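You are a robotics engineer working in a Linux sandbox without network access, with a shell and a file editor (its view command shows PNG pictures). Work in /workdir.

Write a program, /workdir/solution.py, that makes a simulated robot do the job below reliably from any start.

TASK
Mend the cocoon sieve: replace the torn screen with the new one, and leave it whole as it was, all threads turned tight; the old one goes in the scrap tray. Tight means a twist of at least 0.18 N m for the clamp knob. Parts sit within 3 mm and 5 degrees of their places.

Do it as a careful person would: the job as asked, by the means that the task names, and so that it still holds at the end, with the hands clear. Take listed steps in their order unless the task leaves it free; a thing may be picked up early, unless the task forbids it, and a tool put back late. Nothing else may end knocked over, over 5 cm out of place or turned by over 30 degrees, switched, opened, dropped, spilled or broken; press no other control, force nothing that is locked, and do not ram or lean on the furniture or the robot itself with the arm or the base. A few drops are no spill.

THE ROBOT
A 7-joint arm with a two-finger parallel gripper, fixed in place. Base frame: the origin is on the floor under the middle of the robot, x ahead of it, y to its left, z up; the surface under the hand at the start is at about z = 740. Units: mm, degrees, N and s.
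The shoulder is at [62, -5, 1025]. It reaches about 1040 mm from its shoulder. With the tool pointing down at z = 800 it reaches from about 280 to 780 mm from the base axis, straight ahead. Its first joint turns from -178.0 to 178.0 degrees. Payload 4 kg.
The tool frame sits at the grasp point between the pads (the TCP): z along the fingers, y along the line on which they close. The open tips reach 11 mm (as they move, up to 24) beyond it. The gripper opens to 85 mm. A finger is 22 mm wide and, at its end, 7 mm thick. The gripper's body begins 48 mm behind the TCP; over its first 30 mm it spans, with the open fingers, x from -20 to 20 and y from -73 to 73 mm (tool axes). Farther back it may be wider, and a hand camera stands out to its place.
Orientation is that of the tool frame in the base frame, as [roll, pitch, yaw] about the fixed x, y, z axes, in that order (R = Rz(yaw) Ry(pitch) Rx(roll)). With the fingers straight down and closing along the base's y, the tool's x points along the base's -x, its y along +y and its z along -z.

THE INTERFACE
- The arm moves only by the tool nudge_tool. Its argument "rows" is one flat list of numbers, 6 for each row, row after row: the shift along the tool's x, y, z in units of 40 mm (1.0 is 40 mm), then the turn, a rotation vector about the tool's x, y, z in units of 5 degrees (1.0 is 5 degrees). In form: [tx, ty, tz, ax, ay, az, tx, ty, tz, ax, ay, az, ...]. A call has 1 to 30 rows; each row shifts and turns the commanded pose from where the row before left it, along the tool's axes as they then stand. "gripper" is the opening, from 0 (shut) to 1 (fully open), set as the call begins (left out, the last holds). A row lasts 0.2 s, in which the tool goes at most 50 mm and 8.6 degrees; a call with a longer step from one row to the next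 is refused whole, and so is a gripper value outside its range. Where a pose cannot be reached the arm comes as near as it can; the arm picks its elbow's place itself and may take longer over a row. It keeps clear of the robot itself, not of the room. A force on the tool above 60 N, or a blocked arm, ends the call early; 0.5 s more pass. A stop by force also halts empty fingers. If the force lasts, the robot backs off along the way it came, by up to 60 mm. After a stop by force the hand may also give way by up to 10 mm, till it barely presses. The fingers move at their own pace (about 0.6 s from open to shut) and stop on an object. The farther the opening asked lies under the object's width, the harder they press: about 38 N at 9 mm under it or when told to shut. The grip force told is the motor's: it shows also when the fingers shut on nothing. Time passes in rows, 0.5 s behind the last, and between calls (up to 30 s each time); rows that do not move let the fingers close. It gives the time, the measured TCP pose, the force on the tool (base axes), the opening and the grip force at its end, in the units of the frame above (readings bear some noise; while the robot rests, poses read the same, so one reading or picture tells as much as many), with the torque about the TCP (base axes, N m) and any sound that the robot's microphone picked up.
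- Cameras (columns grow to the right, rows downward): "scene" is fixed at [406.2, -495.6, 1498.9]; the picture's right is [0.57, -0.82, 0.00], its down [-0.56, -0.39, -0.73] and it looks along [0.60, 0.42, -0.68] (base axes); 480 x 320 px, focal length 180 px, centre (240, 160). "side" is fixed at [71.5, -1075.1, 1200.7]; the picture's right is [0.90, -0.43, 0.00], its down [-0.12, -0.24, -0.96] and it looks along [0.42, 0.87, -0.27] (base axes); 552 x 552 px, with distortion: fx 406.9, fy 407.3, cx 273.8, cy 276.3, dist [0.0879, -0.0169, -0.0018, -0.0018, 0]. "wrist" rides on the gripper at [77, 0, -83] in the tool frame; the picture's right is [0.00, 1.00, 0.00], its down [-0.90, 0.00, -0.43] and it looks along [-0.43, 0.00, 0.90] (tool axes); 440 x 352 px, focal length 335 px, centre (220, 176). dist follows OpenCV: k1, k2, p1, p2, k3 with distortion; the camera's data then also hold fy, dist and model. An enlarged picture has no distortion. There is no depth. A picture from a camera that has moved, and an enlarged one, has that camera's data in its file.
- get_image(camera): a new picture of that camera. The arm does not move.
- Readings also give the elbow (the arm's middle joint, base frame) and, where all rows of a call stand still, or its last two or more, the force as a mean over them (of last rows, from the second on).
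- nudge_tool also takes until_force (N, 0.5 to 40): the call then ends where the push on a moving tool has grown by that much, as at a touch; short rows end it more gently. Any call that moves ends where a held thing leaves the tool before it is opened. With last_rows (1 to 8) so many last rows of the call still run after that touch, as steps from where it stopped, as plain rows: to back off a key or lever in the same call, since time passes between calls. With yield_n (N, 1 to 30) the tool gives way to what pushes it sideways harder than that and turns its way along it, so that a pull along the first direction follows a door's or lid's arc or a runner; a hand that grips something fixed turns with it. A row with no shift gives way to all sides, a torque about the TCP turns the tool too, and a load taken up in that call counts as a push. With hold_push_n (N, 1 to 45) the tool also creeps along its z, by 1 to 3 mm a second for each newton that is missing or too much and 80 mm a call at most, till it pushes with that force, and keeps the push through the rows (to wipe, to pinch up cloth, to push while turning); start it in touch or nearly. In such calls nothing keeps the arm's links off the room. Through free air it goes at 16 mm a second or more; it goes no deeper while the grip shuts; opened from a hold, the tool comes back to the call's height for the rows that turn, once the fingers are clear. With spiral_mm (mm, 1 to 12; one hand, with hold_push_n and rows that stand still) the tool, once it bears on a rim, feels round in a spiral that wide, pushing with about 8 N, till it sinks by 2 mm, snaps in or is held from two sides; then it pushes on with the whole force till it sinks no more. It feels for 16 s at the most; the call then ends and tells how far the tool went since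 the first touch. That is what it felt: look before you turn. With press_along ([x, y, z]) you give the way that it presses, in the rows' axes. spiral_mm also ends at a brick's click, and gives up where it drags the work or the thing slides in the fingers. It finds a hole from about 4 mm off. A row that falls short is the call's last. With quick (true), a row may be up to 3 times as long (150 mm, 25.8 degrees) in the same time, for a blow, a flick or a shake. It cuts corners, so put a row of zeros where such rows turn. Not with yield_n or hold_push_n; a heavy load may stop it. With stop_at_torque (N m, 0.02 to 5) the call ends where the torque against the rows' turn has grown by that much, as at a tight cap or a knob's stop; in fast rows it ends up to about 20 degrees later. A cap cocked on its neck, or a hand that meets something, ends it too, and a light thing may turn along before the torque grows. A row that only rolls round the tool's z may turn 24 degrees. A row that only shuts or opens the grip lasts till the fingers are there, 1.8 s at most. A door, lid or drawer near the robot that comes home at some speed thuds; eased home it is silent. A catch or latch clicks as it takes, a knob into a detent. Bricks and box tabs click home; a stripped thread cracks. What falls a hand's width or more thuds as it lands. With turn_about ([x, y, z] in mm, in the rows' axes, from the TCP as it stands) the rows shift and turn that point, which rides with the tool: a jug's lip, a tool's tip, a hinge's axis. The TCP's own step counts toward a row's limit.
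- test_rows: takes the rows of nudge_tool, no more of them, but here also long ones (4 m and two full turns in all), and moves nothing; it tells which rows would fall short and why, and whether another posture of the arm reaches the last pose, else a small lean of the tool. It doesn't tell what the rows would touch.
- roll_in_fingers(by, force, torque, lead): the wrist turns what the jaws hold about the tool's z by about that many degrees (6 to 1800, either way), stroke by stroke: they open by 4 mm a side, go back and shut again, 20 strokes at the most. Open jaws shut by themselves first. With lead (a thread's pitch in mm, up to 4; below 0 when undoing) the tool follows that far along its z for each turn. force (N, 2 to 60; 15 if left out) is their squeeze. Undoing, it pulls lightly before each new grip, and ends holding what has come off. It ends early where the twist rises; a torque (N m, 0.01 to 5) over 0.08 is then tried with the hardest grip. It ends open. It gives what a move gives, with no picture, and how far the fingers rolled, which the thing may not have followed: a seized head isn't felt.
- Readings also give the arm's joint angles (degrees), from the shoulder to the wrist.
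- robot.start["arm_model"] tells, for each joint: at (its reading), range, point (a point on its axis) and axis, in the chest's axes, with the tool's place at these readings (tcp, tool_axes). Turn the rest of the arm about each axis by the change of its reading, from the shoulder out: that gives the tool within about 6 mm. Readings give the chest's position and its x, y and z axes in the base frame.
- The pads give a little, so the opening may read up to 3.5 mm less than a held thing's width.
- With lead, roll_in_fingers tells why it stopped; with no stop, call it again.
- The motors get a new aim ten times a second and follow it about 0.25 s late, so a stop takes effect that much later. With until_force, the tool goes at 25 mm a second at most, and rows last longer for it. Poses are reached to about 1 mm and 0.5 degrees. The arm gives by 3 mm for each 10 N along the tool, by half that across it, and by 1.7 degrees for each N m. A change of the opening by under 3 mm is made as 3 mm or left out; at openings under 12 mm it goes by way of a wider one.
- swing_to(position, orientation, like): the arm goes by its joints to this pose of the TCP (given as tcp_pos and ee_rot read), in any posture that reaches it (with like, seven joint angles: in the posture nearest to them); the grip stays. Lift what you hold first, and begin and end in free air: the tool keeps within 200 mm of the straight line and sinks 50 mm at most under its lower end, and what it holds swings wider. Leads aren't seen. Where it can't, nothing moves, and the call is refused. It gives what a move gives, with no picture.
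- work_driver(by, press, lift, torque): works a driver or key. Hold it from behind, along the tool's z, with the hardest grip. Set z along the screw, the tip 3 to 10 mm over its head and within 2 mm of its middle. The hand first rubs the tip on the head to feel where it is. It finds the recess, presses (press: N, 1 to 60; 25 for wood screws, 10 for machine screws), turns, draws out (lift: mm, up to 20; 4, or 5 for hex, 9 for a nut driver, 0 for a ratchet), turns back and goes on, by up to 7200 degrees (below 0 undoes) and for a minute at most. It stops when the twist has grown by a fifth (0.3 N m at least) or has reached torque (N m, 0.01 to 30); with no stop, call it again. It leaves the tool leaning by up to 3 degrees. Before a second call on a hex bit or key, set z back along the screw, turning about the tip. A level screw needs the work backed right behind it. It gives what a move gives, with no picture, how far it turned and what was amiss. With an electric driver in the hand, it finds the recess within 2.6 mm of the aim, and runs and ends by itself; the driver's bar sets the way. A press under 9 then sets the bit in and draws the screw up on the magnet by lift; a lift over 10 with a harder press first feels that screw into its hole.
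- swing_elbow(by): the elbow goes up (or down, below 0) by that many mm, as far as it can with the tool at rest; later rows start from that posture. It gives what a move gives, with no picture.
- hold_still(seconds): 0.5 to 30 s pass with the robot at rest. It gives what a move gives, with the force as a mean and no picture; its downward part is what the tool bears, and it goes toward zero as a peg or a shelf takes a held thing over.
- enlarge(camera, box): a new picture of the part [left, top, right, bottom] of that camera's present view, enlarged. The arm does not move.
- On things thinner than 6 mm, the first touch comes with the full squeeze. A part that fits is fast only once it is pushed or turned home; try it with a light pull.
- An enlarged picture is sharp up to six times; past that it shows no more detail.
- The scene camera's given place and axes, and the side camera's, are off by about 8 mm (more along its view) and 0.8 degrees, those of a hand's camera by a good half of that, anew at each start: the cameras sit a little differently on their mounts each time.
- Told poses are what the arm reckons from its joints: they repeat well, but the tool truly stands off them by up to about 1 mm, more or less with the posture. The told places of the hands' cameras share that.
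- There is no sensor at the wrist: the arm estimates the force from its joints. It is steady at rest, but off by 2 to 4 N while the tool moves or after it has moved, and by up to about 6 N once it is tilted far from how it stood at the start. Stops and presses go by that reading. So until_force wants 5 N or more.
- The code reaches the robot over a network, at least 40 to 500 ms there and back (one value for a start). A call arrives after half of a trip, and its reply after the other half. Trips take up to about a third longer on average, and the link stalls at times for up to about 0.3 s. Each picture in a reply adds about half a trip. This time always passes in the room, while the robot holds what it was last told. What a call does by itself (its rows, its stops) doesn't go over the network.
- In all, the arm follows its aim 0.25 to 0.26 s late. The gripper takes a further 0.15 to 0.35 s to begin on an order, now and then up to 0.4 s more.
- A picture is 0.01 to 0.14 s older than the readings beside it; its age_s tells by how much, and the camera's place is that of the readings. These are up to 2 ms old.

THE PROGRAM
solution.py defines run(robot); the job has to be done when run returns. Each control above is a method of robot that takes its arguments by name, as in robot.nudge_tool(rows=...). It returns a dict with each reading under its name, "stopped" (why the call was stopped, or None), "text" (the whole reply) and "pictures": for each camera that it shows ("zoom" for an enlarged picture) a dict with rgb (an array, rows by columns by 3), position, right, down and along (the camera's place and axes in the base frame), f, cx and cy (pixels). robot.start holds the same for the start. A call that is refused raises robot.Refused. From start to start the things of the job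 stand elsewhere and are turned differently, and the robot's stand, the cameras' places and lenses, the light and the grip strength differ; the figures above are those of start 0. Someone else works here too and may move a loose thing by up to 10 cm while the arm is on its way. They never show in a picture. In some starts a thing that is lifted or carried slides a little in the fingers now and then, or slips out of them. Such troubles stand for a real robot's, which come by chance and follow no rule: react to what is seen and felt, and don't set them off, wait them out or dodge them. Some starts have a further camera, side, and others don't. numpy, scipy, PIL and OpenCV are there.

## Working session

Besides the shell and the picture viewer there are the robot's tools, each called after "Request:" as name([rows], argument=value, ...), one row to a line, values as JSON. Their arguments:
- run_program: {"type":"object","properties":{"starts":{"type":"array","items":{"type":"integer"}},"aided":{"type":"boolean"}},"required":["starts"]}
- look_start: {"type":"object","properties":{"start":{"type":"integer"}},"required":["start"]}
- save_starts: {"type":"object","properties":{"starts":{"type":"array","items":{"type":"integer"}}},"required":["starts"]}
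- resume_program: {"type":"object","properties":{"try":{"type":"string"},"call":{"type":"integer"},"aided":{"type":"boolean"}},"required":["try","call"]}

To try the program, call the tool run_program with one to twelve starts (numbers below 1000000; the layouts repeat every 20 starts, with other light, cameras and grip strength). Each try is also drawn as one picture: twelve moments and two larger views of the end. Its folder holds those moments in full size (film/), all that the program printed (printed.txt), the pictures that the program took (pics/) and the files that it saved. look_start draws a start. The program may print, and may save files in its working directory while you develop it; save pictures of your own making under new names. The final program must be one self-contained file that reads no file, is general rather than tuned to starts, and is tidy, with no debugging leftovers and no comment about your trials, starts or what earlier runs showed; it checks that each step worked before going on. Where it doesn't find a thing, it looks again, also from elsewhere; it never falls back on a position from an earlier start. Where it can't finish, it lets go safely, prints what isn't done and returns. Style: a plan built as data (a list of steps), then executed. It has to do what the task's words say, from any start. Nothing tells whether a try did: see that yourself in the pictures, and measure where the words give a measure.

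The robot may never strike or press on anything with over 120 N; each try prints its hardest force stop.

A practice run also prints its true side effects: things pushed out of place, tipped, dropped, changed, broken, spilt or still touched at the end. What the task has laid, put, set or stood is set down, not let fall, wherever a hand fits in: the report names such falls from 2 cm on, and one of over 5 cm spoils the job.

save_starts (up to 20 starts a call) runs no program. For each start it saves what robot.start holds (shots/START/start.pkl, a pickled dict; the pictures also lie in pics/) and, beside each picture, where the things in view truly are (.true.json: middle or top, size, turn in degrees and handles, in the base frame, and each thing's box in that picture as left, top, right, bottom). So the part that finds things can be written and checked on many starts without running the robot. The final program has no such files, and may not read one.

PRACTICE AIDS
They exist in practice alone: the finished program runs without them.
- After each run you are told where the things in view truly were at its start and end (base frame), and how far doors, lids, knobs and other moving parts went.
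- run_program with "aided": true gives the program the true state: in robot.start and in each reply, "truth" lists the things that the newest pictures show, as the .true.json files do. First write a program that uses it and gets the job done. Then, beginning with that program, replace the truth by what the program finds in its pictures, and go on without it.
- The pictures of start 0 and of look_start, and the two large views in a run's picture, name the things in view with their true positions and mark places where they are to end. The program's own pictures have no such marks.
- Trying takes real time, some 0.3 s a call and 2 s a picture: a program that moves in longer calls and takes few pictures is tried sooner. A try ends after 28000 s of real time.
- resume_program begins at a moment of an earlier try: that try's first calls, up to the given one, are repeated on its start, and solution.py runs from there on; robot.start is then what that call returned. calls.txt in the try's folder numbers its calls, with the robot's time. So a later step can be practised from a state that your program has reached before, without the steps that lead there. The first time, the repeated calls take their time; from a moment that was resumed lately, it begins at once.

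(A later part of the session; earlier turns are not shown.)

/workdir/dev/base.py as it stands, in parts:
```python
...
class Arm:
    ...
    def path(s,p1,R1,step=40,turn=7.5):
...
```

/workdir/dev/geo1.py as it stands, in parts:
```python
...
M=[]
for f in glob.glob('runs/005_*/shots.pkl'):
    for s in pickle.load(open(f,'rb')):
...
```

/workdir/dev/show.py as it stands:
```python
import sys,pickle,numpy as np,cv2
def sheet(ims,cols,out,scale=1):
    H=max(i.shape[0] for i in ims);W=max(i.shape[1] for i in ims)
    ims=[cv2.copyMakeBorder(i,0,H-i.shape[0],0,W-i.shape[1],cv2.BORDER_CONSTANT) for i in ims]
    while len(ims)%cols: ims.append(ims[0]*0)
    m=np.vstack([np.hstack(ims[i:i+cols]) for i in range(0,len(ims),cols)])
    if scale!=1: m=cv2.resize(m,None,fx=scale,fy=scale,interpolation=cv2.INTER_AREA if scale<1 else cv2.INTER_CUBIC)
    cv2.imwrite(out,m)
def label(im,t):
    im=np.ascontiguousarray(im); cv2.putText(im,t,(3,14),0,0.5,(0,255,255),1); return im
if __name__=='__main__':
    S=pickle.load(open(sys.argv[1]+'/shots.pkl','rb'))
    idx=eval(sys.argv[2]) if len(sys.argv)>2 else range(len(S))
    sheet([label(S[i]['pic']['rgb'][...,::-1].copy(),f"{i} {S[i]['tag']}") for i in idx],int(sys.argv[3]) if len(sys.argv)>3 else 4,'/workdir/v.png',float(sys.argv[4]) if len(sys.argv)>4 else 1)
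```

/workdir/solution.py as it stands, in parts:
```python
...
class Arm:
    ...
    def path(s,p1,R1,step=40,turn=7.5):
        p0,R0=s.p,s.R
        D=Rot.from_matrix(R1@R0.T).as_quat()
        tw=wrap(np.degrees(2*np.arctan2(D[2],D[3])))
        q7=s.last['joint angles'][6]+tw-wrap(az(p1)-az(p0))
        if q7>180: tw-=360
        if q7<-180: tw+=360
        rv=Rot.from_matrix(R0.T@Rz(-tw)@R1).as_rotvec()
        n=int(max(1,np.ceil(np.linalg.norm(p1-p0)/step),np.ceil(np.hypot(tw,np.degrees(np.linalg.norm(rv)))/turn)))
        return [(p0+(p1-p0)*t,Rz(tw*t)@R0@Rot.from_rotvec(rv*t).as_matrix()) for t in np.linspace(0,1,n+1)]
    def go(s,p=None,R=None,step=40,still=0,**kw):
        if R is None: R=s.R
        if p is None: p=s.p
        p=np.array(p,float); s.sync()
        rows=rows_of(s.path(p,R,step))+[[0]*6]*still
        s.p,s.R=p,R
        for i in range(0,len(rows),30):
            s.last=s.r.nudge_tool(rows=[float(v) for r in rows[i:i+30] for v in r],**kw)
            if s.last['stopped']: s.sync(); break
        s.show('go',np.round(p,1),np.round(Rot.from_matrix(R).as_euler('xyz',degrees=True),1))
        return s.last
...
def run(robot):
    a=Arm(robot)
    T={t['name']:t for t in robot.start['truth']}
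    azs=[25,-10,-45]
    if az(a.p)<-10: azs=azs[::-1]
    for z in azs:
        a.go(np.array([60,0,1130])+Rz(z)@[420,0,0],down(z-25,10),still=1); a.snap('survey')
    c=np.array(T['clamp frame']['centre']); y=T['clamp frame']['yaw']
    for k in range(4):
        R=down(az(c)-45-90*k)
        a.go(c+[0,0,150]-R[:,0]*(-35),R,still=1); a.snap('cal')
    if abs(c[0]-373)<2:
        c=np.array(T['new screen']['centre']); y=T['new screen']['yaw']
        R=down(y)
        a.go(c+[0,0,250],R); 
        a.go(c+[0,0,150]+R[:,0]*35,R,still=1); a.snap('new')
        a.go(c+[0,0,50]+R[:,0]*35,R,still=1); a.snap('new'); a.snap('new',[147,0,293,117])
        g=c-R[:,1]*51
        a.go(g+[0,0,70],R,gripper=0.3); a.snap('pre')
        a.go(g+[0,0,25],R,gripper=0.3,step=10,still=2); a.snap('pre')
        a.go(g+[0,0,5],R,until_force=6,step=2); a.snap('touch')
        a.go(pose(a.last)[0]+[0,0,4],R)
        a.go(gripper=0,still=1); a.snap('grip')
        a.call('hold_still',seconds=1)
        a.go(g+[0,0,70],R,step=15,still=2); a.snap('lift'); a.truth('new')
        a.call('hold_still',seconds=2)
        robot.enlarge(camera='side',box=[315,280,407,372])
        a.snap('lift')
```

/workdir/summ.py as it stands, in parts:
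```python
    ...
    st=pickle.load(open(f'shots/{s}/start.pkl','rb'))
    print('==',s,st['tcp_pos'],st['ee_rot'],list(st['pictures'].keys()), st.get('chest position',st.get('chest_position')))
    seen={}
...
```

View /workdir/v.png

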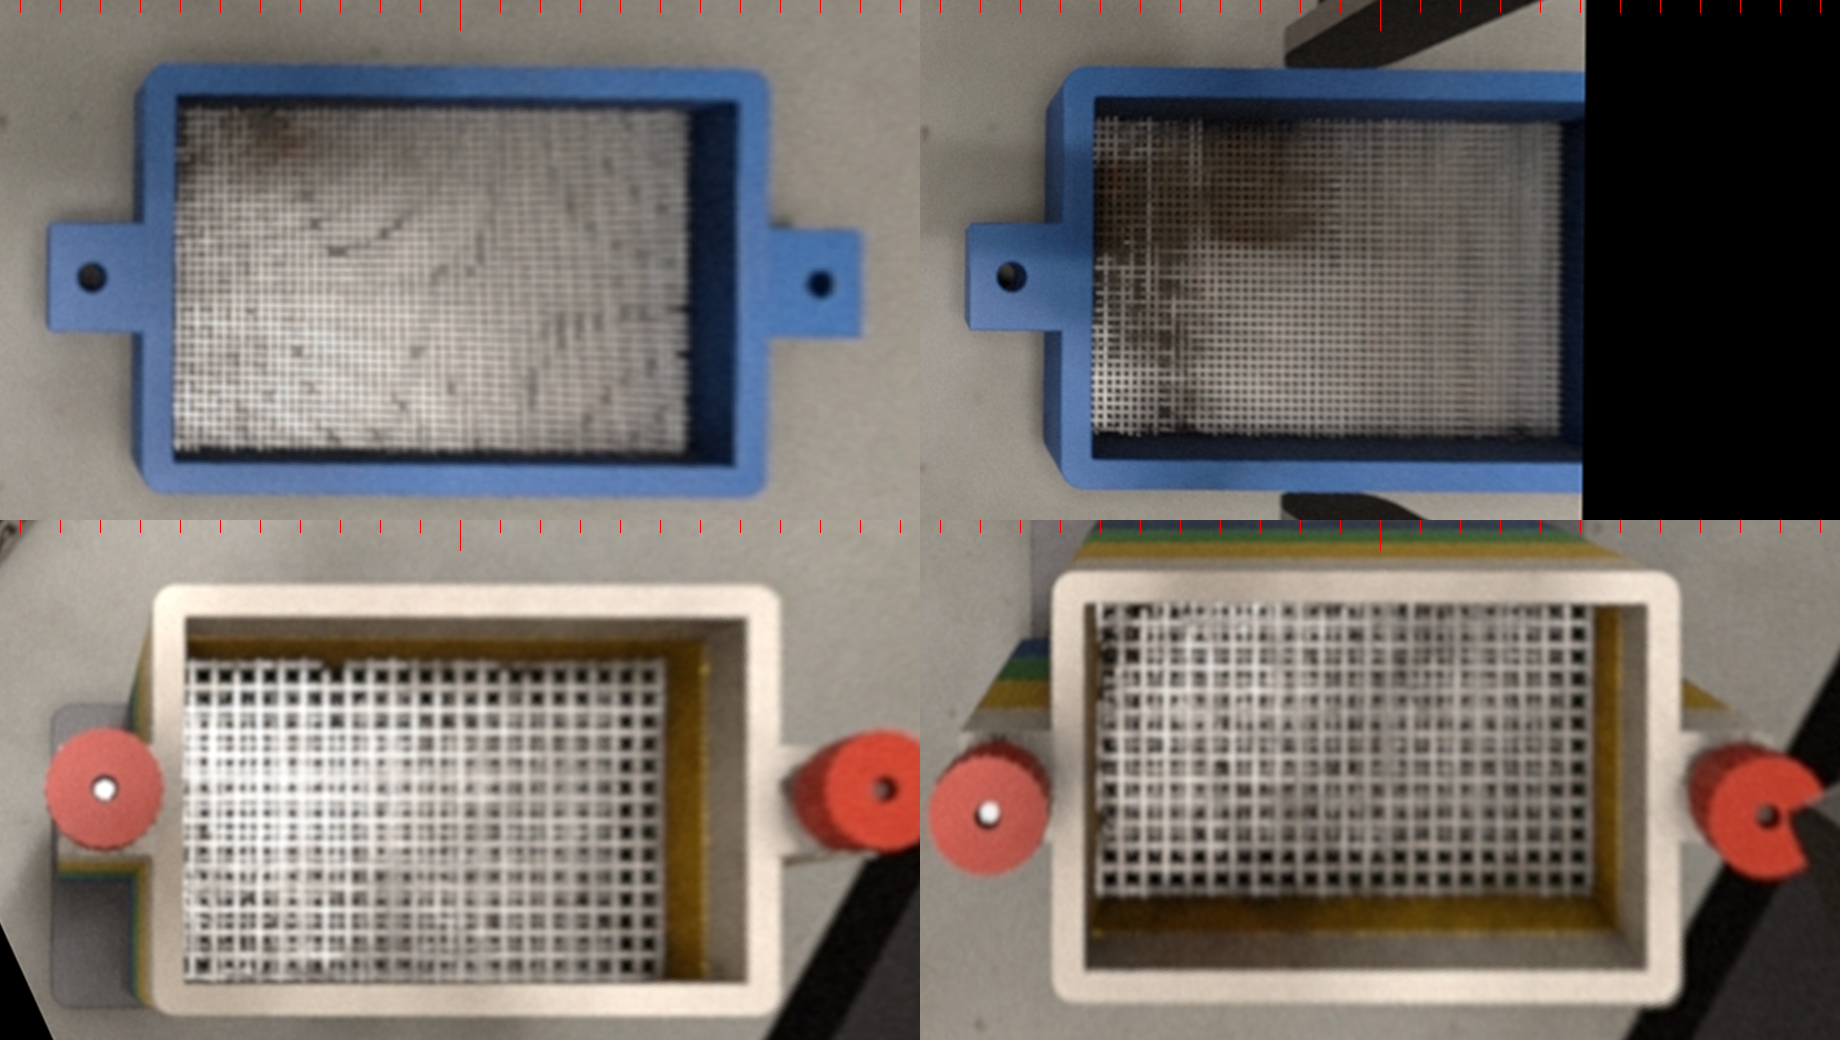

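```bash
cd /workdir; mkdir -p src; cat > src/a_head.py <<'E'
"""Mend the cocoon sieve: swap its torn screen for the new one and clamp it up again.

Lengths are in mm and angles in degrees. Poses are 4 x 4 matrices in the base frame.
A part's own frame sits in the middle of its top face, with x along its length.
"""
from dataclasses import dataclass
from typing import Callable

import cv2
import numpy as np
from scipy.optimize import least_squares
from scipy.signal import fftconvolve
from scipy.spatial.transform import Rotation

inv = np.linalg.inv
norm = np.linalg.norm


class Trouble(Exception):
    """A step did not work."""


# ---------------------------------------------------------------- geometry

def shift(x=0.0, y=0.0, z=0.0):
    pose = np.eye(4)
    pose[:3, 3] = x, y, z
    return pose


def turn(axis, angle):
    pose = np.eye(4)
    pose[:3, :3] = Rotation.from_euler(axis, angle, degrees=True).as_matrix()
    return pose


def flat(x, y, z, yaw):
    return shift(x, y, z) @ turn("z", yaw)


def nudged(change):
    """The pose for a shift and a rotation vector."""
    pose = shift(*change[:3])
    pose[:3, :3] = Rotation.from_rotvec(change[3:], degrees=True).as_matrix()
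    return pose


def change_of(pose):
    """The shift and the rotation vector of a pose."""
    return np.r_[pose[:3, 3], Rotation.from_matrix(pose[:3, :3]).as_rotvec(degrees=True)]


def carry(pose, points):
    return np.asarray(points, float) @ pose[:3, :3].T + pose[:3, 3]


def yaw_of(pose):
    return np.degrees(np.arctan2(pose[1, 0], pose[0, 0]))


def wrap(angle, period=360.0):
    return (angle + period / 2) % period - period / 2


def grid(*axes):
    return np.stack(np.meshgrid(*axes, indexing="ij"), -1)


E
cat > src/b_parts.py <<'E'
# ---------------------------------------------------------------- the parts

TABLE = 740.0
BODY_X, BODY_Y, WALL = 80.0, 55.0, 8.0      # half length, half width and wall of a screen
LUG_X, LUG_Y = 104.0, 14.0
STUD_X, HOLE_R = 93.0, 3.6
STUD_R, STUD_TOP = 3.0, 138.0               # heights count from the table
PAN_TOP, PLATE_X, PLATE_Y, PLATE_TOP = 44.0, 107.0, 59.0, 4.0
KNOB_R = 14.0
TRAY_X, TRAY_Y, TRAY_FLOOR = 135.0, 85.0, 4.0


def line(start, end, spacing=3.0):
    """Rows of x, y and the normal to the right of the way along a straight edge."""
    start, way = np.array(start, float), np.subtract(end, start)
    length = norm(way)
    along = np.linspace(1.5, length - 1.5, max(2, int(length / spacing)))[:, None]
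    return np.c_[start + along * way / length, np.tile([way[1], -way[0]] / length, (len(along), 1))]


def circle(x, radius, count, outward=1.0):
    angle = np.linspace(0, 2 * np.pi, count, endpoint=False)
    ray = np.c_[np.cos(angle), np.sin(angle)]
    return np.c_[radius * ray + [x, 0], outward * ray]


def both_ends(*edges):
    half = np.vstack(edges)
    return np.vstack([half, -half])


def box_edges(x, y, corner):
    return both_ends(line((x, corner - y), (x, y - corner)), line((x - corner, y), (corner - x, y)))


def ring_edges():
    x, y, corner = BODY_X - WALL, BODY_Y - WALL, 6.0
    return both_ends(
        line((BODY_X - corner, BODY_Y), (corner - BODY_X, BODY_Y)),
        line((BODY_X, corner - BODY_Y), (BODY_X, -LUG_Y), 2), line((BODY_X, LUG_Y), (BODY_X, BODY_Y - corner), 2),
        line((BODY_X, -LUG_Y), (LUG_X, -LUG_Y), 2), line((LUG_X, LUG_Y), (BODY_X, LUG_Y), 2),
        line((LUG_X, -LUG_Y), (LUG_X, LUG_Y), 2), circle(STUD_X, HOLE_R, 12, -1.0),
        line((-x, y), (x, y)), line((x, y), (x, -y), 2))


def ring_face(x, y):
    """Distance outside the top face of a screen or the frame; negative on it."""
    x, y = abs(x), abs(y)
    body = np.maximum(x - BODY_X, y - BODY_Y)
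    lugs = np.maximum(x - LUG_X, y - LUG_Y)
    return np.maximum(np.minimum(body, lugs), -body - WALL)


@dataclass(frozen=True, eq=False)
class Part:
    name: str
    height: float
    tint: Callable          # how much a colour is the part's own, with the table as (1, 1, 1)
    contrast: float         # the least by which its tint stands out from what is round it
    edges: np.ndarray
    face: Callable
    half: tuple


def ring(name, height, tint, contrast):
    return Part(name, height, tint, contrast, ring_edges(), ring_face, (LUG_X, BODY_Y))


def knob(name):
    return Part(name, 15.0, lambda r, g, b: r - np.maximum(g, b), 0.2, circle(0, KNOB_R, 48),
                lambda x, y: np.hypot(x, y) - KNOB_R, (KNOB_R, KNOB_R))


def dark(r, g, b):
    return 1 - np.minimum((r + g + b) / 3, 1.1)


FRAME = ring("clamp frame", 16.0, lambda r, g, b: np.minimum(np.minimum(r, g), b), 0.12)
YELLOW = ring("yellow screen", 22.0, lambda r, g, b: np.minimum(r, g) - b, 0.15)
GREEN = ring("green screen", 22.0, lambda r, g, b: g - np.maximum(r, b), 0.1)
TORN = ring("torn screen", 22.0, lambda r, g, b: b - r, 0.1)
NEW = ring("new screen", 22.0, lambda r, g, b: b - r, 0.15)
KNOBS = knob("first clamp knob"), knob("second clamp knob")
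TRAY = Part("scrap tray", 35.0, dark, 0.2, box_edges(TRAY_X, TRAY_Y, 15),
            lambda x, y: np.maximum(abs(x) - TRAY_X, abs(y) - TRAY_Y), (TRAY_X, TRAY_Y))


E
cat > src/c_eye.py <<'E'
# ---------------------------------------------------------------- seeing

MOUNT = shift(77.0, 0.0, -82.6) @ turn("y", -25.5) @ turn("z", 90)     # the wrist camera, as told


def tip_reach(opening):
    """How far the finger tips stand beyond the TCP."""
    return np.interp(opening, [0, 25, 45, 65, 85], [24.0, 23.5, 21.5, 17.5, 11.0])


class View:
    """A picture of the wrist camera, with the pose of the tool that it was taken from."""

    def __init__(self, eye, picture, opening):
        self.eye, self.opening = eye, opening
        self.rgb = np.asarray(picture["rgb"], np.float32)
        self.focal, self.centre = picture["f"], np.array([picture["cx"], picture["cy"]]) - 0.5
        told = shift(*picture["position"])
        told[:3, :3] = Rotation.from_matrix(np.c_[picture["right"], picture["down"], picture["along"]]).as_matrix()
        self.tool = told @ inv(MOUNT)
        self.open = np.ones(self.rgb.shape[:2], np.uint8)
        gap, tip = opening / 2 - 3, tip_reach(opening) + 4
        finger = np.array([(x, y, z) for x in (-15, 15) for y, z in
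                           ((gap, tip), (gap + 14, tip), (gap + 28, -12), (gap, -30))])
        knuckle = np.array([(x, y, z) for x in (-20, 20) for y, z in
                            ((gap, -15), (gap + 30, -15), (76, -48), (0, -48))])
        for side in (-1, 1):
            for piece in (finger, knuckle):
                self.cover(carry(self.tool, piece * [1, side, 1]))

    @property
    def camera(self):
        return self.tool @ self.eye.mount

    def project(self, points, camera=None):
        local = carry(inv(self.camera if camera is None else camera), points)
        return self.centre + self.focal * local[..., :2] / np.maximum(local[..., 2:], 5.0)

    def cover(self, corners):
        """Rule out what lies behind a convex body."""
        hull = cv2.convexHull(np.clip(self.project(corners), -2e4, 2e4).astype(np.int32))
        cv2.fillConvexPoly(self.open, hull, 0)

    def colours(self):
        return self.rgb / self.eye.table_colour

    def tint(self, part):
        return part.tint(*np.moveaxis(self.colours(), -1, 0)).astype(np.float32)

    def sample(self, image, pixels):
        """The image at these pixels, and which of them can be seen."""
        pixels = np.clip(pixels, -1e4, 1e4).astype(np.float32)
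        return (cv2.remap(image, pixels, None, cv2.INTER_LINEAR, borderMode=cv2.BORDER_REPLICATE),
                cv2.remap(self.open, pixels, None, cv2.INTER_NEAREST) > 0)


@dataclass
class Edges:
    """Points of a part's outline, and where a view shows them."""
    view: View
    points: np.ndarray
    pixels: np.ndarray
    normals: np.ndarray
    sought: int

    def misses(self, pose, camera=None):
        shown = self.view.project(carry(pose, self.points), camera)
        return np.sum((shown - self.pixels) * self.normals, 1)


def trace(view, image, pose, points, outward, span, least):
    """Seek the steepest fall of the image across each point's edge, within span pixels."""
    at = view.project(carry(pose, points))
    tangent = view.project(carry(pose, points + np.cross([0, 0, 1], outward))) - at
    tangent /= norm(tangent, axis=1, keepdims=True) + 1e-9
    normal = tangent[:, ::-1] * [1, -1]
    normal *= np.sign(np.sum(normal * (view.project(carry(pose, points + outward)) - at), 1))[:, None]
    steps = np.arange(-np.ceil(span) - 1.5, np.ceil(span) + 1.6, 0.5)
    profile, seen = 0, True
    for aside in (-1, 0, 1):
        values, shown = view.sample(image, (at + aside * tangent)[:, None] + steps[:, None] * normal[:, None])
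        profile, seen = profile + values / 3, seen & shown.all(1)
    fall, steps = profile[:, :-4] - profile[:, 4:], steps[2:-2]
    best = 1 + np.argmax((fall * (1 - 0.4 * (steps / (span + 0.5)) ** 2))[:, 1:-1], 1)
    before, peak, after = (fall[np.arange(len(best)), best + k] for k in (-1, 0, 1))
    offset = steps[best] + 0.25 * np.clip((after - before) / np.maximum(2 * peak - before - after, 1e-6), -1, 1)
    good = seen & (peak > least)
    return Edges(view, points[good], (at + offset[:, None] * normal)[good], normal[good], int(seen.sum()))


def trace_top(view, part, pose, span):
    """Trace the edges of a part's top face, but for those that a sliver of its side blurs."""
    points, outward = (np.pad(half, ((0, 0), (0, 1))) for half in np.hsplit(part.edges, 2))
    ray = carry(inv(pose), view.camera[:3, 3]) - points
    side = np.sum(ray * outward, 1) * part.height * view.focal / np.sum(ray * ray, 1)
    clear = (side < 0.5) | (side > min(span, 3) + 1)
    return trace(view, view.tint(part), pose, points[clear], outward[clear], span, 0.25 * part.contrast)


def softened(misses, scale=0.5):
    """Residuals whose squares sum to a loss that shrugs off outliers."""
    return np.sign(misses) * np.sqrt(np.log1p((misses / scale) ** 2))


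class Eye:
    """Finds parts in wrist pictures."""

    def __init__(self):
        self.mount = MOUNT
        self.table_colour = np.full(3, 150, np.float32)

    def plan_view(self, views, image_of, places, height):
        """The pictures laid onto a level plane: the mean image at these places, and where it is known."""
        points = np.dstack([places, np.full(places.shape[:2], height)])
        total, weight = 0, 0
        for view in views:
            values, seen = view.sample(image_of(view), view.project(points))
            share = seen / np.sum((points - view.camera[:3, 3]) ** 2, -1) ** 3 * 1e16
            total, weight = total + np.atleast_3d(values) * share[..., None], weight + share
        return np.squeeze(total / np.maximum(weight, 1e-9)[..., None]), weight > 0

    def scores(self, part, views, places, height, yaws):
        """For each yaw and place, by how much the part's top face would stand out there."""
        cell = places[1, 0, 0] - places[0, 0, 0]
        image, known = self.plan_view(views, lambda view: view.tint(part), places, height)
        axis = cell * np.arange(-(count := int((norm(part.half) + 12) / cell)), count + 1)
        square = np.dstack([grid(axis, axis), np.zeros((len(axis), len(axis)))])
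        scores = []
        for yaw in yaws:
            x, y, _ = np.moveaxis(carry(turn("z", -yaw), square), -1, 0)
            distance = part.face(x, y)
            outside = (abs(x) > BODY_X) | (abs(y) > BODY_Y) | (part.face is not ring_face)
            means, shares = [], []
            for zone in (distance < -0.5, (distance > 2) & (distance < 10) & outside):
                zone = zone / zone.sum()
                shares.append(fftconvolve(known, zone, "same"))
                means.append(fftconvolve(image, zone, "same") / np.maximum(shares[-1], 1e-3))
            scores.append((means[0] - means[1]) * np.clip(np.minimum(*shares) * 2.5 - 0.5, 0, 1))
        return np.array(scores)

    def fit(self, part, views, pose, give, spans=(7, 4, 2, 1.5), tracer=trace_top):
        """Refine a pose by the edges. give is how far it may be off in each of its six ways.

        Returns the pose and the share of the outline in view that agrees with it.
        """
        change = np.zeros(6)
        for span in spans:
            found = [tracer(view, part, pose @ nudged(change * give), span) for view in views]

            def residuals(trial):
                placed = pose @ nudged(trial * give)
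                return np.concatenate([softened(edges.misses(placed), span / 3) for edges in found] + [trial])

            change = least_squares(residuals, change, x_scale=1 / np.maximum(give, 0.05), max_nfev=15).x
        pose = pose @ nudged(change * give)
        agreeing = sum(np.sum(abs(edges.misses(pose)) < 1.0) for edges in found)
        return pose, agreeing / max(sum(edges.sought for edges in found), 0.1 * len(part.edges), 20)

    def calibrate(self, views, poses):
        """Work out the camera's true mount from views all round the clamp frame.

        poses holds the frame's pose as each view shows it alone. Returns its true pose.
        """
        give = np.r_[5, 5, 5, 0.5, 0.5, 0.5, 20, 20, 0.3, 0, 0, 5, np.tile([0.3, 0.3, 0.3, 0.04, 0.04, 0.04], len(views))]
        first = flat(*poses[0][:2, 3], self.frame_height, yaw_of(poses[0]))
        found = [trace_top(view, FRAME, pose, 1.5) for view, pose in zip(views, poses)]

        def residuals(trial):
            mount, frame, *slack = map(nudged, (trial * give).reshape(-1, 6))
            return np.concatenate([
                softened(edges.misses(first @ frame, edges.view.tool @ play @ MOUNT @ mount), scale) * 0.6
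                for edges, play in zip(found, slack)] + [trial])

        change = np.zeros(len(give))
        for scale in (30.0, 3.0, 0.5):
            change = least_squares(residuals, change, max_nfev=25).x
        mount, frame, *slack = (change * give).reshape(-1, 6)
        self.mount = MOUNT @ nudged(mount)
        self.slack = np.array(slack)
        return first @ nudged(frame)


E
cat > dev/t1.py <<'E'
import sys,pickle,glob,time
sys.path.insert(0,'dev')
from show import sheet,label
exec(''.join(open(f).read() for f in sorted(glob.glob('src/[abc]_*.py'))))
np.set_printoptions(precision=2,suppress=True,linewidth=200)
def draw(view,part,pose,k=2,tracer=trace_top):
    im=cv2.resize(view.rgb[...,::-1].astype(np.uint8),None,fx=k,fy=k,interpolation=cv2.INTER_CUBIC)
    im[cv2.resize(view.open,None,fx=k,fy=k,interpolation=cv2.INTER_NEAREST)==0,2]=90
    e=tracer(view,part,pose,1.5)
    for p,m in zip(e.pixels,e.misses(pose)):
        cv2.circle(im,tuple(int(v) for v in (p+.5)*k),1,(0,255,0) if abs(m)<.5 else (0,0,255),-1)
    return im
if __name__=='__main__':
  ims=[]
  for d in sorted(glob.glob('runs/005_*')):
    S=pickle.load(open(d+'/shots.pkl','rb'));eye=Eye();eye.frame_height=866
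    V=[View(eye,s['pic'],s['width']) for s in S]
    eye.table_colour=np.median(np.vstack([v.rgb[v.open>0] for v in V[:3]]),0)
    T={t['name']:t for s in S for t in s['truth']}
    poses=[];t0=time.time()
    for v in V[3:7]:
        c=np.array(T['clamp frame']['centre'][:2]);ax=np.arange(-140,140,2.)
        pl=grid(c[0]+ax,c[1]+ax);yaws=T['clamp frame']['yaw']+np.arange(-9,10,3)
        sc=eye.scores(FRAME,[v],pl,866,yaws);i=np.unravel_index(sc.argmax(),sc.shape)
        p,q=eye.fit(FRAME,[v],flat(*pl[i[1:]],866,yaws[i[0]]),np.array([5,5,6,.5,.5,3]))
        poses.append(p);print('  ',round(sc.max(),2),p[:3,3],round(yaw_of(p),2),round(q,2))
        if d.endswith('t0'): ims.append(draw(v,FRAME,p))
    P=eye.calibrate(V[3:7],poses)
    print(d,eye.table_colour,'frame',P[:3,3],round(yaw_of(P),2),T['clamp frame']['centre'],T['clamp frame']['yaw'],'mount',change_of(inv(MOUNT)@eye.mount),'slack',abs(eye.slack).max(0),round(time.time()-t0,1))
    for v in V[3:7]:
        p,q=eye.fit(FRAME,[v],P,np.array([5,5,6,.0,.0,3]));print('     ',change_of(inv(P)@p),round(q,2))
    if d.endswith('t0'):
        for v in V[7:9]+V[10:]:
            p0=flat(642,-361,762 if v not in V[14:] else 811,-86)
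            p,q=eye.fit(NEW,[v],p0,np.array([5,5,6,1,1,3]));print('  new',change_of(inv(p0)@p),round(q,2),change_of(inv(v.tool@turn('x',180))@p))
        ims+=[draw(v,NEW,p),draw(V[7],NEW,eye.fit(NEW,[V[7]],flat(642,-361,762,-86),np.array([5,5,6,1,1,3]))[0])]
  sheet(ims,2,'v.png')
E
python3 dev/t1.py
```

```text
   0.41 [370.31  41.93 860.91] -151.05 0.79
   0.43 [408.43 -43.34 867.44] -151.06 0.3
   0.39 [373.6   50.72 861.28] -151.04 0.82
   0.38 [328.37 131.92 866.38] -151.18 0.33
runs/005_start0 [153. 146. 136.] frame [371.94  46.31 865.98] -150.96 [373.0, 46.0, 858.0] -151.0 mount [ 4.2   0.49 -4.92 -0.09  0.05 -0.06] slack [0.03 0.05 0.19 0.   0.01 0.  ] 1.3
      [ 0.03  0.02 -0.27  0.    0.   -0.  ] 0.79
      [-0.31  0.13  0.16  0.    0.    0.04] 0.77
      [-0.08  0.01  0.15  0.    0.   -0.  ] 0.82
      [0.42 0.23 0.02 0.   0.   0.01] 0.79
  new [-0.03 -0.76 -0.47 -0.1  -0.27 -0.44] 1.0 [ -34.68    0.39 -139.76    0.26    0.15  179.15]
  new [ 0.06 -0.74 -0.1  -0.15  0.13 -0.47] 1.0 [-34.22   0.69 -38.75   0.01  -0.52 179.68]
  new [ 0.13 -0.25 -0.22 -0.21  0.09 -0.43] 1.0 [ -0.57 -51.1  -58.51  -0.06  -0.25 179.41]
  new [ 0.33 -0.51 -1.1  -0.23  1.04 -0.42] 0.99 [ -0.05 -51.49 -14.99  -1.58  -0.25 179.41]
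  new [ 0.31 -0.02 -0.06  0.69  0.36 -0.39] 1.0 [  0.1  -51.04  -7.33  -0.61   0.69 179.44]
  new [ 0.31  0.16 -0.23 -0.16  0.14 -0.13] 1.0 [ -0.17 -51.35 -10.66  -0.22  -0.47 179.67]
  new [-0.07 -0.31 -0.59  0.66  0.51 -0.48] 1.0 [ -0.05 -51.35 -11.05  -0.91   0.9  179.79]
  new [-0.09 -0.28 -0.82  0.68  0.65 -0.45] 1.0 [ -0.02 -51.36 -11.29  -1.14   0.92 179.82]
   0.47 [340.23  55.58 865.06] -139.13 0.86
   0.41 [338.04  54.48 865.14] -139.19 0.77
   0.51 [337.29  56.87 865.58] -139.09 0.89
   0.51 [290.73 147.05 873.5 ] -139.1 0.39
runs/005_start13 [134. 129. 118.] frame [338.81  56.25 865.99] -139.11 [339.0, 55.0, 858.0] -139.0 mount [ 1.8   0.64 -1.31  0.41 -0.49 -0.31] slack [0.07 0.09 0.28 0.01 0.02 0.01] 1.2
      [ 0.07 -0.01 -0.36  0.    0.    0.01] 0.85
      [-0.08 -0.05  0.03  0.    0.   -0.02] 0.84
      [0.08 0.03 0.36 0.   0.   0.01] 0.88
      [-0.01  0.03  0.04  0.    0.   -0.04] 0.86
   0.32 [ 388.04 -258.9   865.2 ] -127.78 0.84
   0.52 [ 382.86 -257.59  864.92] -127.64 0.83
   0.41 [ 352.97 -285.28  856.95] -127.55 0.45
   0.37 [ 389.68 -253.68  865.46] -127.67 0.8
runs/005_start18 [161. 154. 139.] frame [ 386.2  -255.62  865.99] -127.77 [386.0, -256.0, 858.0] -128.0 mount [-2.48 -0.87 -2.28  0.45  0.22  0.16] slack [0.11 0.08 0.25 0.01 0.01 0.02] 1.2
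      [ 0.01 -0.14  0.01  0.    0.   -0.05] 0.84
      [-0.    0.07 -0.09  0.    0.    0.04] 0.83
      [-0.09 -0.02 -0.04  0.    0.   -0.06] 0.83
      [-0.07  0.1   0.34  0.    0.    0.03] 0.8
   0.41 [462.9  -22.37 860.14] -177.22 0.79
   0.41 [ 427.98 -125.08  860.29] -178.25 0.35
   0.48 [441.79  65.28 882.53] -178.5 0.37
   0.44 [454.33  78.43 859.58] -177.09 0.27
runs/005_start3 [160. 151. 136.] frame [442.63  27.91 865.98] -176.87 [464.0, -22.0, 858.0] -177.0 mount [ 17.46 -42.68 -27.12   0.18   0.19  -0.29] slack [0.08 0.13 0.08 0.   0.   0.  ] 1.6
      [ 0.04  0.16 -0.12  0.    0.   -0.  ] 0.79
      [-2.77  0.74  5.92  0.    0.    0.41] 0.44
      [ 2.99 -2.11 -3.6   0.    0.    0.03] 0.32
      [  2.54  -6.96 -10.37   0.     0.    -0.04] 0.26
   0.44 [ 461.76 -116.55  861.88] -172.15 0.82
   0.34 [ 485.12 -218.56  865.77] -172.2 0.32
   0.4 [481.27 -20.07 869.51] -172.58 0.26
   0.42 [ 457.94 -117.19  861.66] -172.2 0.81
runs/005_start5 [156. 148. 128.] frame [ 460.21 -118.79  865.98] -172.21 [460.0, -119.0, 858.0] -172.0 mount [-2.14  4.03 -3.29  0.26 -0.07  0.  ] slack [0.02 0.04 0.07 0.01 0.   0.  ] 1.1
      [ 0.01 -0.01  0.08  0.    0.   -0.  ] 0.82
      [-0.   -0.1   0.    0.    0.   -0.03] 0.76
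      [ 0.34 -0.12 -0.23  0.    0.    0.02] 0.8
      [ 0.01  0.01 -0.07  0.    0.   -0.  ] 0.8
   0.38 [509.26 -41.79 865.72] -143.85 0.35
   0.48 [485.57 -53.34 869.03] -144.07 0.33
   0.41 [397.48 137.9  869.44] -143.88 0.4
   0.46 [393.82 133.2  866.74] -144.13 0.33
runs/005_start9 [109. 104. 101.] frame [490.93 -31.92 866.01] -144.0 [438.0, 37.0, 858.0] -144.0 mount [ -8.8  -20.38  -6.39  -0.23  -0.12   0.12] slack [0.14 0.15 0.16 0.01 0.02 0.01] 1.8
      [-1.33 -0.64  0.44  0.    0.    0.11] 0.37
      [-0.66 -0.62  2.49  0.    0.   -0.05] 0.33
      [ 2.96  0.2  -6.75  0.    0.    0.09] 0.34
      [ 2.45 -2.1   2.04  0.    0.   -0.5 ] 0.37
```

View /workdir/v.png

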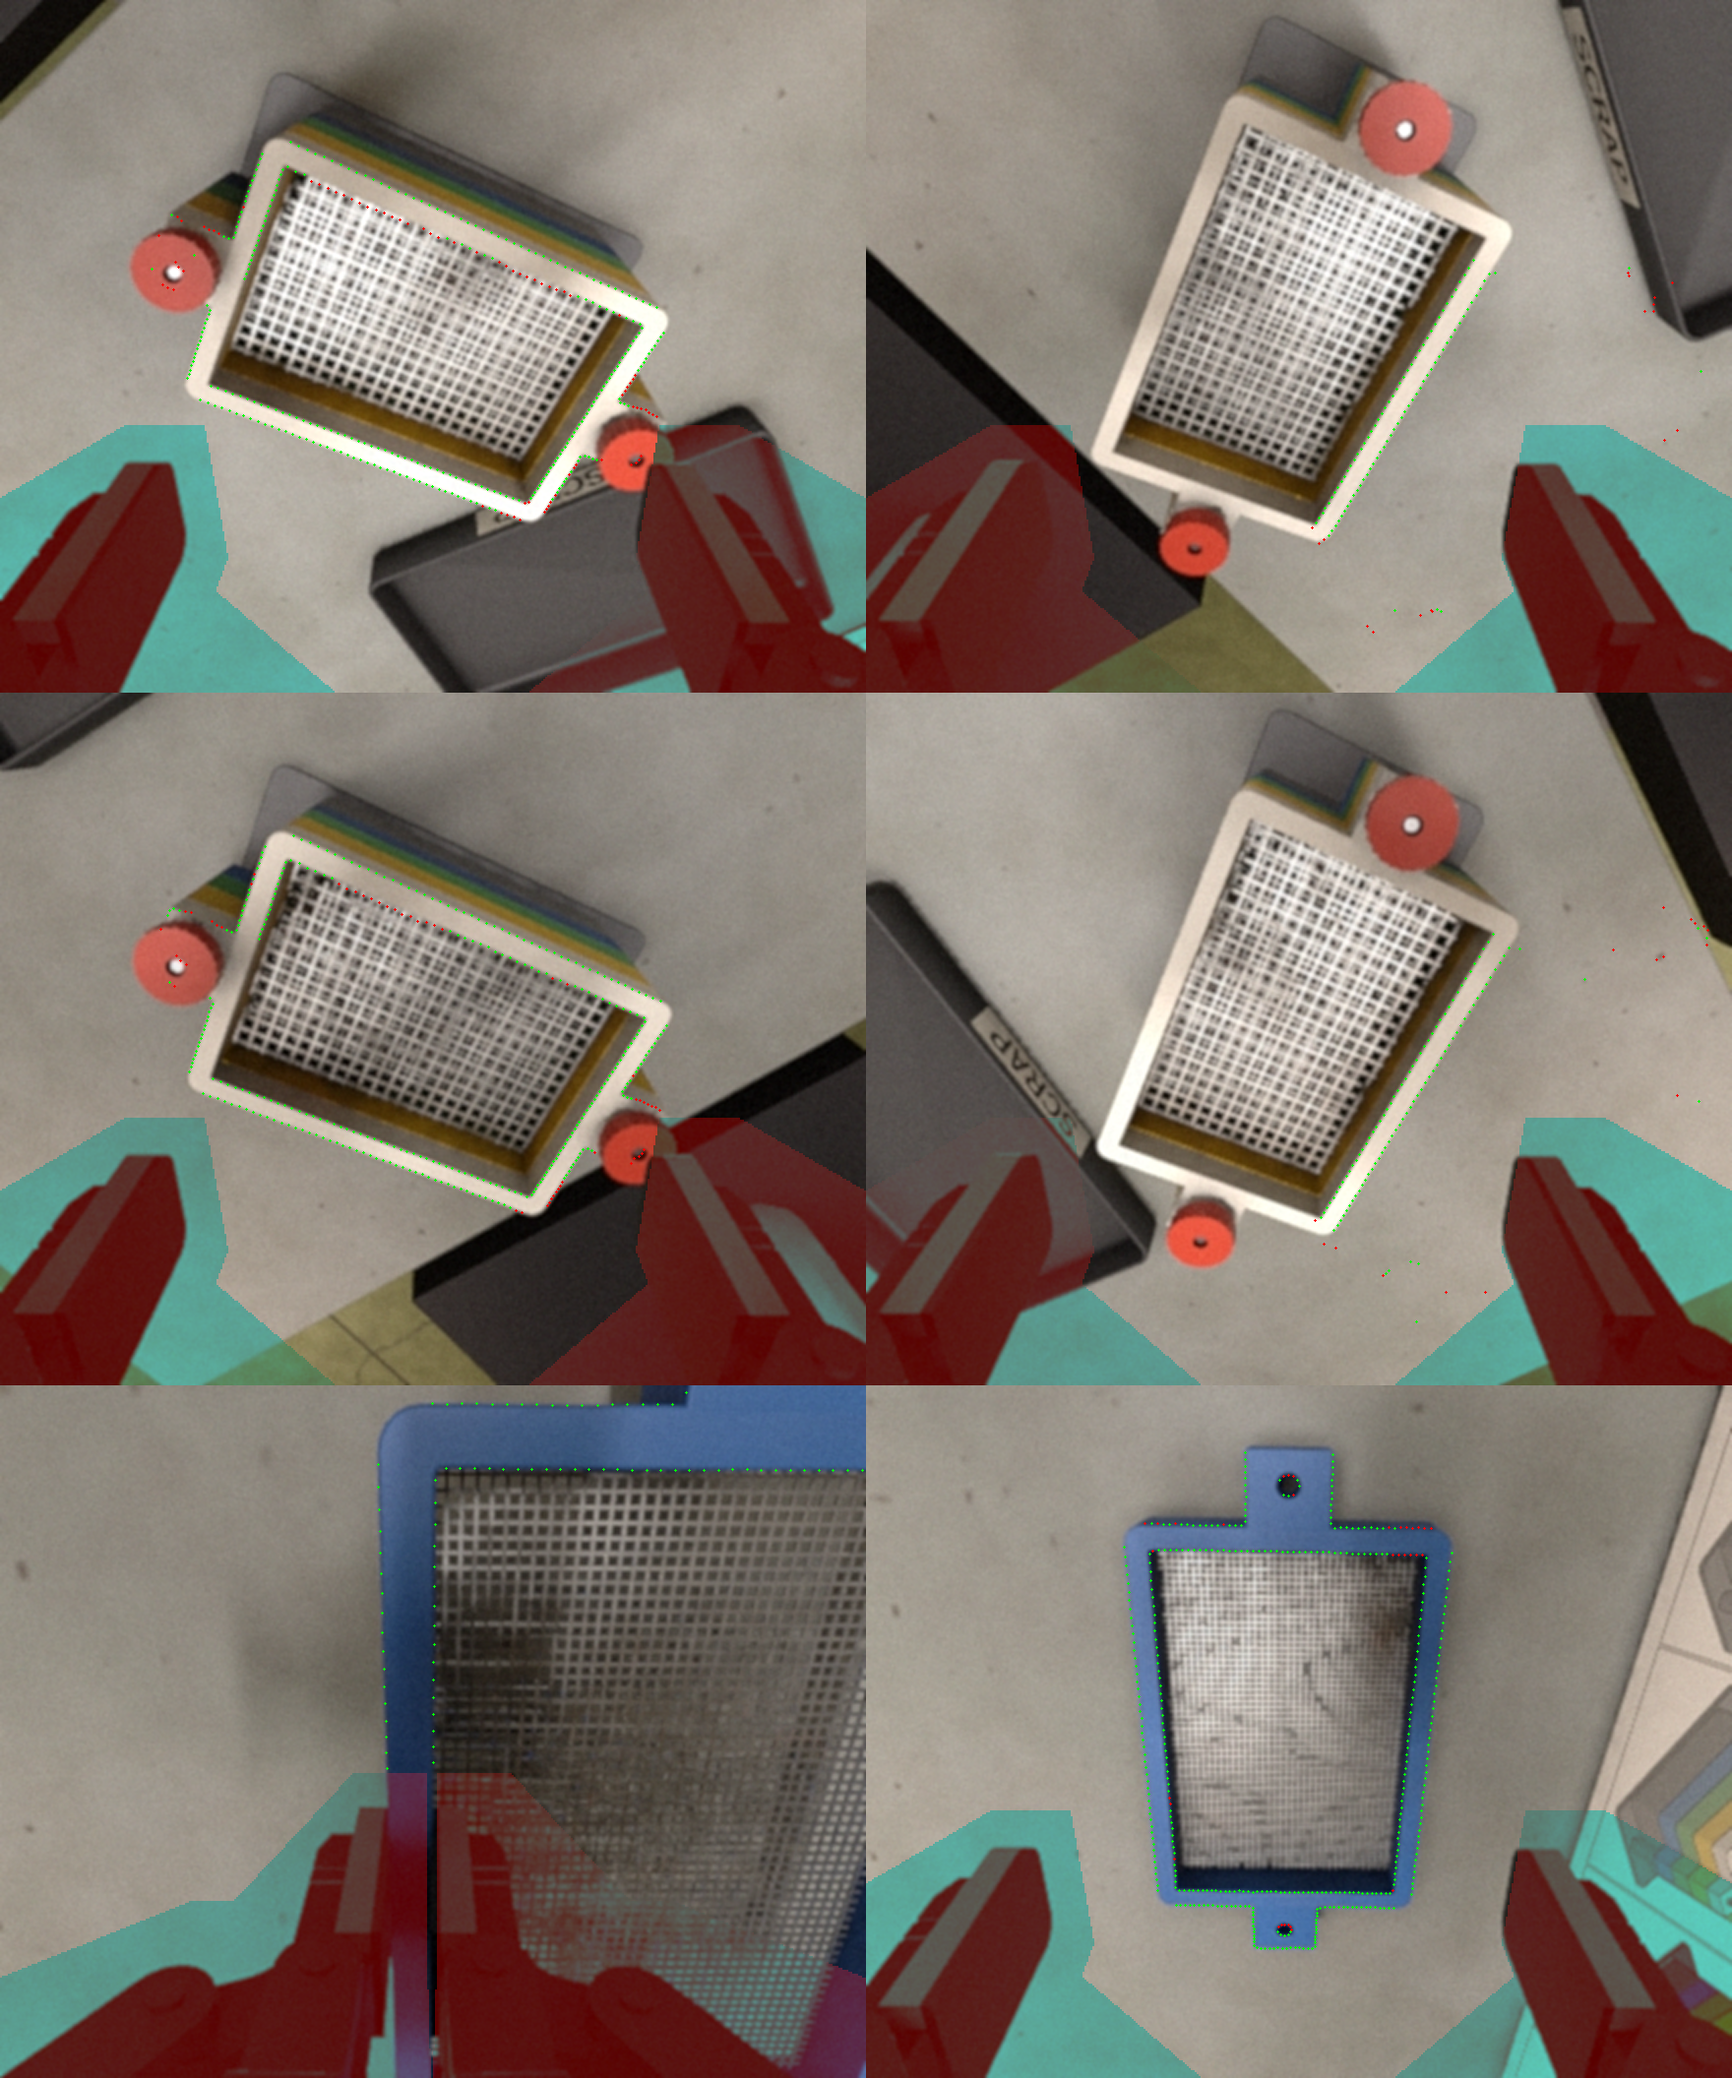

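```bash
cd /workdir; python3 - <<'E'
s=open('src/c_eye.py').read()
a=s.index('    def scores(self');b=s.index('    def fit(self')
s=s[:a]+'''    def spot(self, part, views, height, places, yaws, allowed=True):
        """Search these places and yaws. Returns the best pose and the share of its outline that shows."""
        cell = places[1, 0, 0] - places[0, 0, 0]
        image, known = self.plan_view(views, lambda view: view.tint(part), places, height)
        image = cv2.GaussianBlur(image.astype(np.float32), (0, 0), 1.5 / cell)
        known = cv2.erode(known.astype(np.uint8), np.ones((5, 5), np.uint8))
        slope = [known * 6 / cell * one for one in np.gradient(image)]
        middle = int(norm(part.half) / cell) + 2
        best = -1.0, None
        for yaw in yaws:
            axes = turn("z", yaw)[:2, :2]
            cells = tuple(np.round(part.edges[:, :2] @ axes.T / cell).astype(int).T + middle)
            score = 0
            for axis, normals in zip(axes.T, part.edges[:, 2:].T):
                outline = np.zeros((2 * middle + 1,) * 2, np.float32)
                np.add.at(outline, cells, -normals / abs(part.edges[:, 2:]).sum())
                step = np.clip((axis[0] * slope[0] + axis[1] * slope[1]) / part.contrast, -1, 1)
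                score = score + cv2.filter2D(step.astype(np.float32), -1, outline, borderType=cv2.BORDER_CONSTANT)
            score = cv2.GaussianBlur(score, (0, 0), 0.7) * allowed
            if score.max() > best[0]:
                best = score.max(), flat(*places[np.unravel_index(score.argmax(), score.shape)], height, yaw)
        return best[1], best[0]

'''+s[b:]
open('src/c_eye.py','w').write(s)
s=open('src/a_head.py').read()
s=s.replace("from scipy.signal import fftconvolve\n","")
open('src/a_head.py','w').write(s)
E
cat > src/d_arm.py <<'E'
# ---------------------------------------------------------------- moving

DOWN = turn("x", 180)       # fingers down, with the camera toward the heading


def hand(position, heading, lean=0.0):
    """A pose of the tool. A lean swings the finger tips toward the camera's side."""
    return flat(*position, heading) @ DOWN @ turn("y", lean)


def heading_of(tool):
    return np.degrees(np.arctan2(tool[0, 1], -tool[1, 1]))


class Arm:
    """Moves the tool to poses of the base frame."""

    def __init__(self, robot):
        self.robot = robot
        self.reading = robot.start
        model = robot.start["arm_model"]
        base, shoulder, _, elbow, _, wrist, _ = np.array(model["point"])
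        self.shoulder = np.r_[base[:2], shoulder[2]] + robot.start["chest position"]
        self.stretch = norm(elbow - shoulder) + norm(wrist - elbow)
        self.hand_length = norm(model["tcp"] - wrist)

    @property
    def pose(self):
        pose = turn("xyz", self.reading["ee_rot"])
        pose[:3, 3] = self.reading["tcp_pos"]
        return pose

    @property
    def opening(self):
        return self.reading["width"]

    def polar(self, point):
        """Distance and bearing of a point from the first joint's axis."""
        x, y = point[:2] - self.shoulder[:2]
        return np.hypot(x, y), np.degrees(np.arctan2(y, x))

    def point(self, distance, bearing, height):
        return carry(flat(*self.shoulder[:2], height, bearing), [distance, 0, 0])

    def wrist_roll(self, tool):
        """The last joint's angle at this pose, with the elbow up."""
        return wrap(heading_of(tool) - self.polar(tool[:3, 3])[1])

    def spare_reach(self, tool):
        """How far the wrist is from where the arm is fully stretched or too tightly folded."""
        wrist = carry(tool, [0, 0, -self.hand_length])
        return min(self.stretch - norm(wrist - self.shoulder), self.polar(wrist)[0] - 150)

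    def call(self, name, **arguments):
        self.reading = getattr(self.robot, name)(**arguments)
        return self.reading["stopped"]

    def way_to(self, goal, step):
        """Poses from here to the goal, round the base and within the range of the wrist."""
        ends = []
        for tool in (self.pose, goal):
            upright = hand(tool[:3, 3], heading_of(tool))
            ends.append(np.r_[self.polar(tool[:3, 3]), tool[2, 3], self.wrist_roll(tool),
                              change_of(inv(upright) @ tool)[3:]])
        last_joint = self.reading["joint angles"][6]
        ends[0][3] = last_joint + wrap(ends[0][3] - last_joint)
        change = ends[1] - ends[0]
        if abs(wrap(change[3])) < 20:
            change[3] = wrap(change[3])
        length = norm([change[0], np.radians(change[1]) * max(ends[0][0], ends[1][0]), change[2]])
        count = int(max(1, np.ceil(length / step), np.ceil(norm([change[1] + change[3], *change[4:]]) / 8)))
        return [hand(self.point(*at[:3]), at[1] + at[3]) @ nudged(np.r_[0, 0, 0, at[4:]])
                for at in ends[0] + np.linspace(0, 1, count + 1)[:, None] * change]

    def send(self, steps, **options):
        """Run steps of the tool, in mm and degrees. Returns why the arm stopped early, if it did."""
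        rows = np.array(steps, float) / [40, 40, 40, 5, 5, 5]
        for first in range(0, len(rows), 30):
            if stopped := self.call("nudge_tool", rows=rows[first:first + 30].ravel().tolist(), **options):
                return stopped
        return None

    def try_go(self, goal, step=40.0, **options):
        poses = self.way_to(goal, step)
        return self.send([change_of(inv(a) @ b) for a, b in zip(poses, poses[1:])], **options)

    def go(self, goal, step=40.0, **options):
        if stopped := self.try_go(goal, step, **options):
            raise Trouble(f"the arm was stopped ({stopped})")
        if norm(self.pose[:3, 3] - goal[:3, 3]) > 6:
            raise Trouble("the arm fell short of its goal")

    def grip(self, opening):
        self.send([np.zeros(6)], gripper=opening / 85)
        return self.opening

    def roll(self, angle, advance=0.0, per_row=23.0, **options):
        """Turn about the tool's z while going along it."""
        share = np.linspace(0, 1, int(np.ceil(abs(angle) / per_row)) + 1)[:, None]
        return self.send(np.diff(np.round(share * [0, 0, advance, 0, 0, angle], 1), axis=0), **options)


E
cat > dev/tail_survey.py <<'E'
import pickle
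def run(robot):
    arm=Arm(robot); eye=Eye(); shots=[]; log=open('log.txt','w')
    def snap(tag):
        arm.call('hold_still',seconds=0.5)
        r=robot.get_image(camera='wrist')
        shots.append(dict(tag=tag,pic=r['pictures']['wrist'],width=arm.opening,truth=r.get('truth'),J=arm.reading['joint angles'],pose=arm.pose))
        print(tag,arm.reading['time'],arm.reading['joint angles'],file=log)
    P=[(470,18,25),(470,-22,25),(470,-62,25),(690,-38,42),(660,2,42)]
    if arm.polar(arm.pose[:3,3])[1]<-20: P=[P[2],P[1],P[0],P[4],P[3]]
    for r,b,lean in P:
        arm.go(hand(arm.point(r,b,1150),b,lean)); snap('survey')
    pickle.dump(shots,open('shots.pkl','wb')); log.close()
E
cat src/[abcd]_*.py dev/tail_survey.py > solution.py
```

```text
(no output)
```

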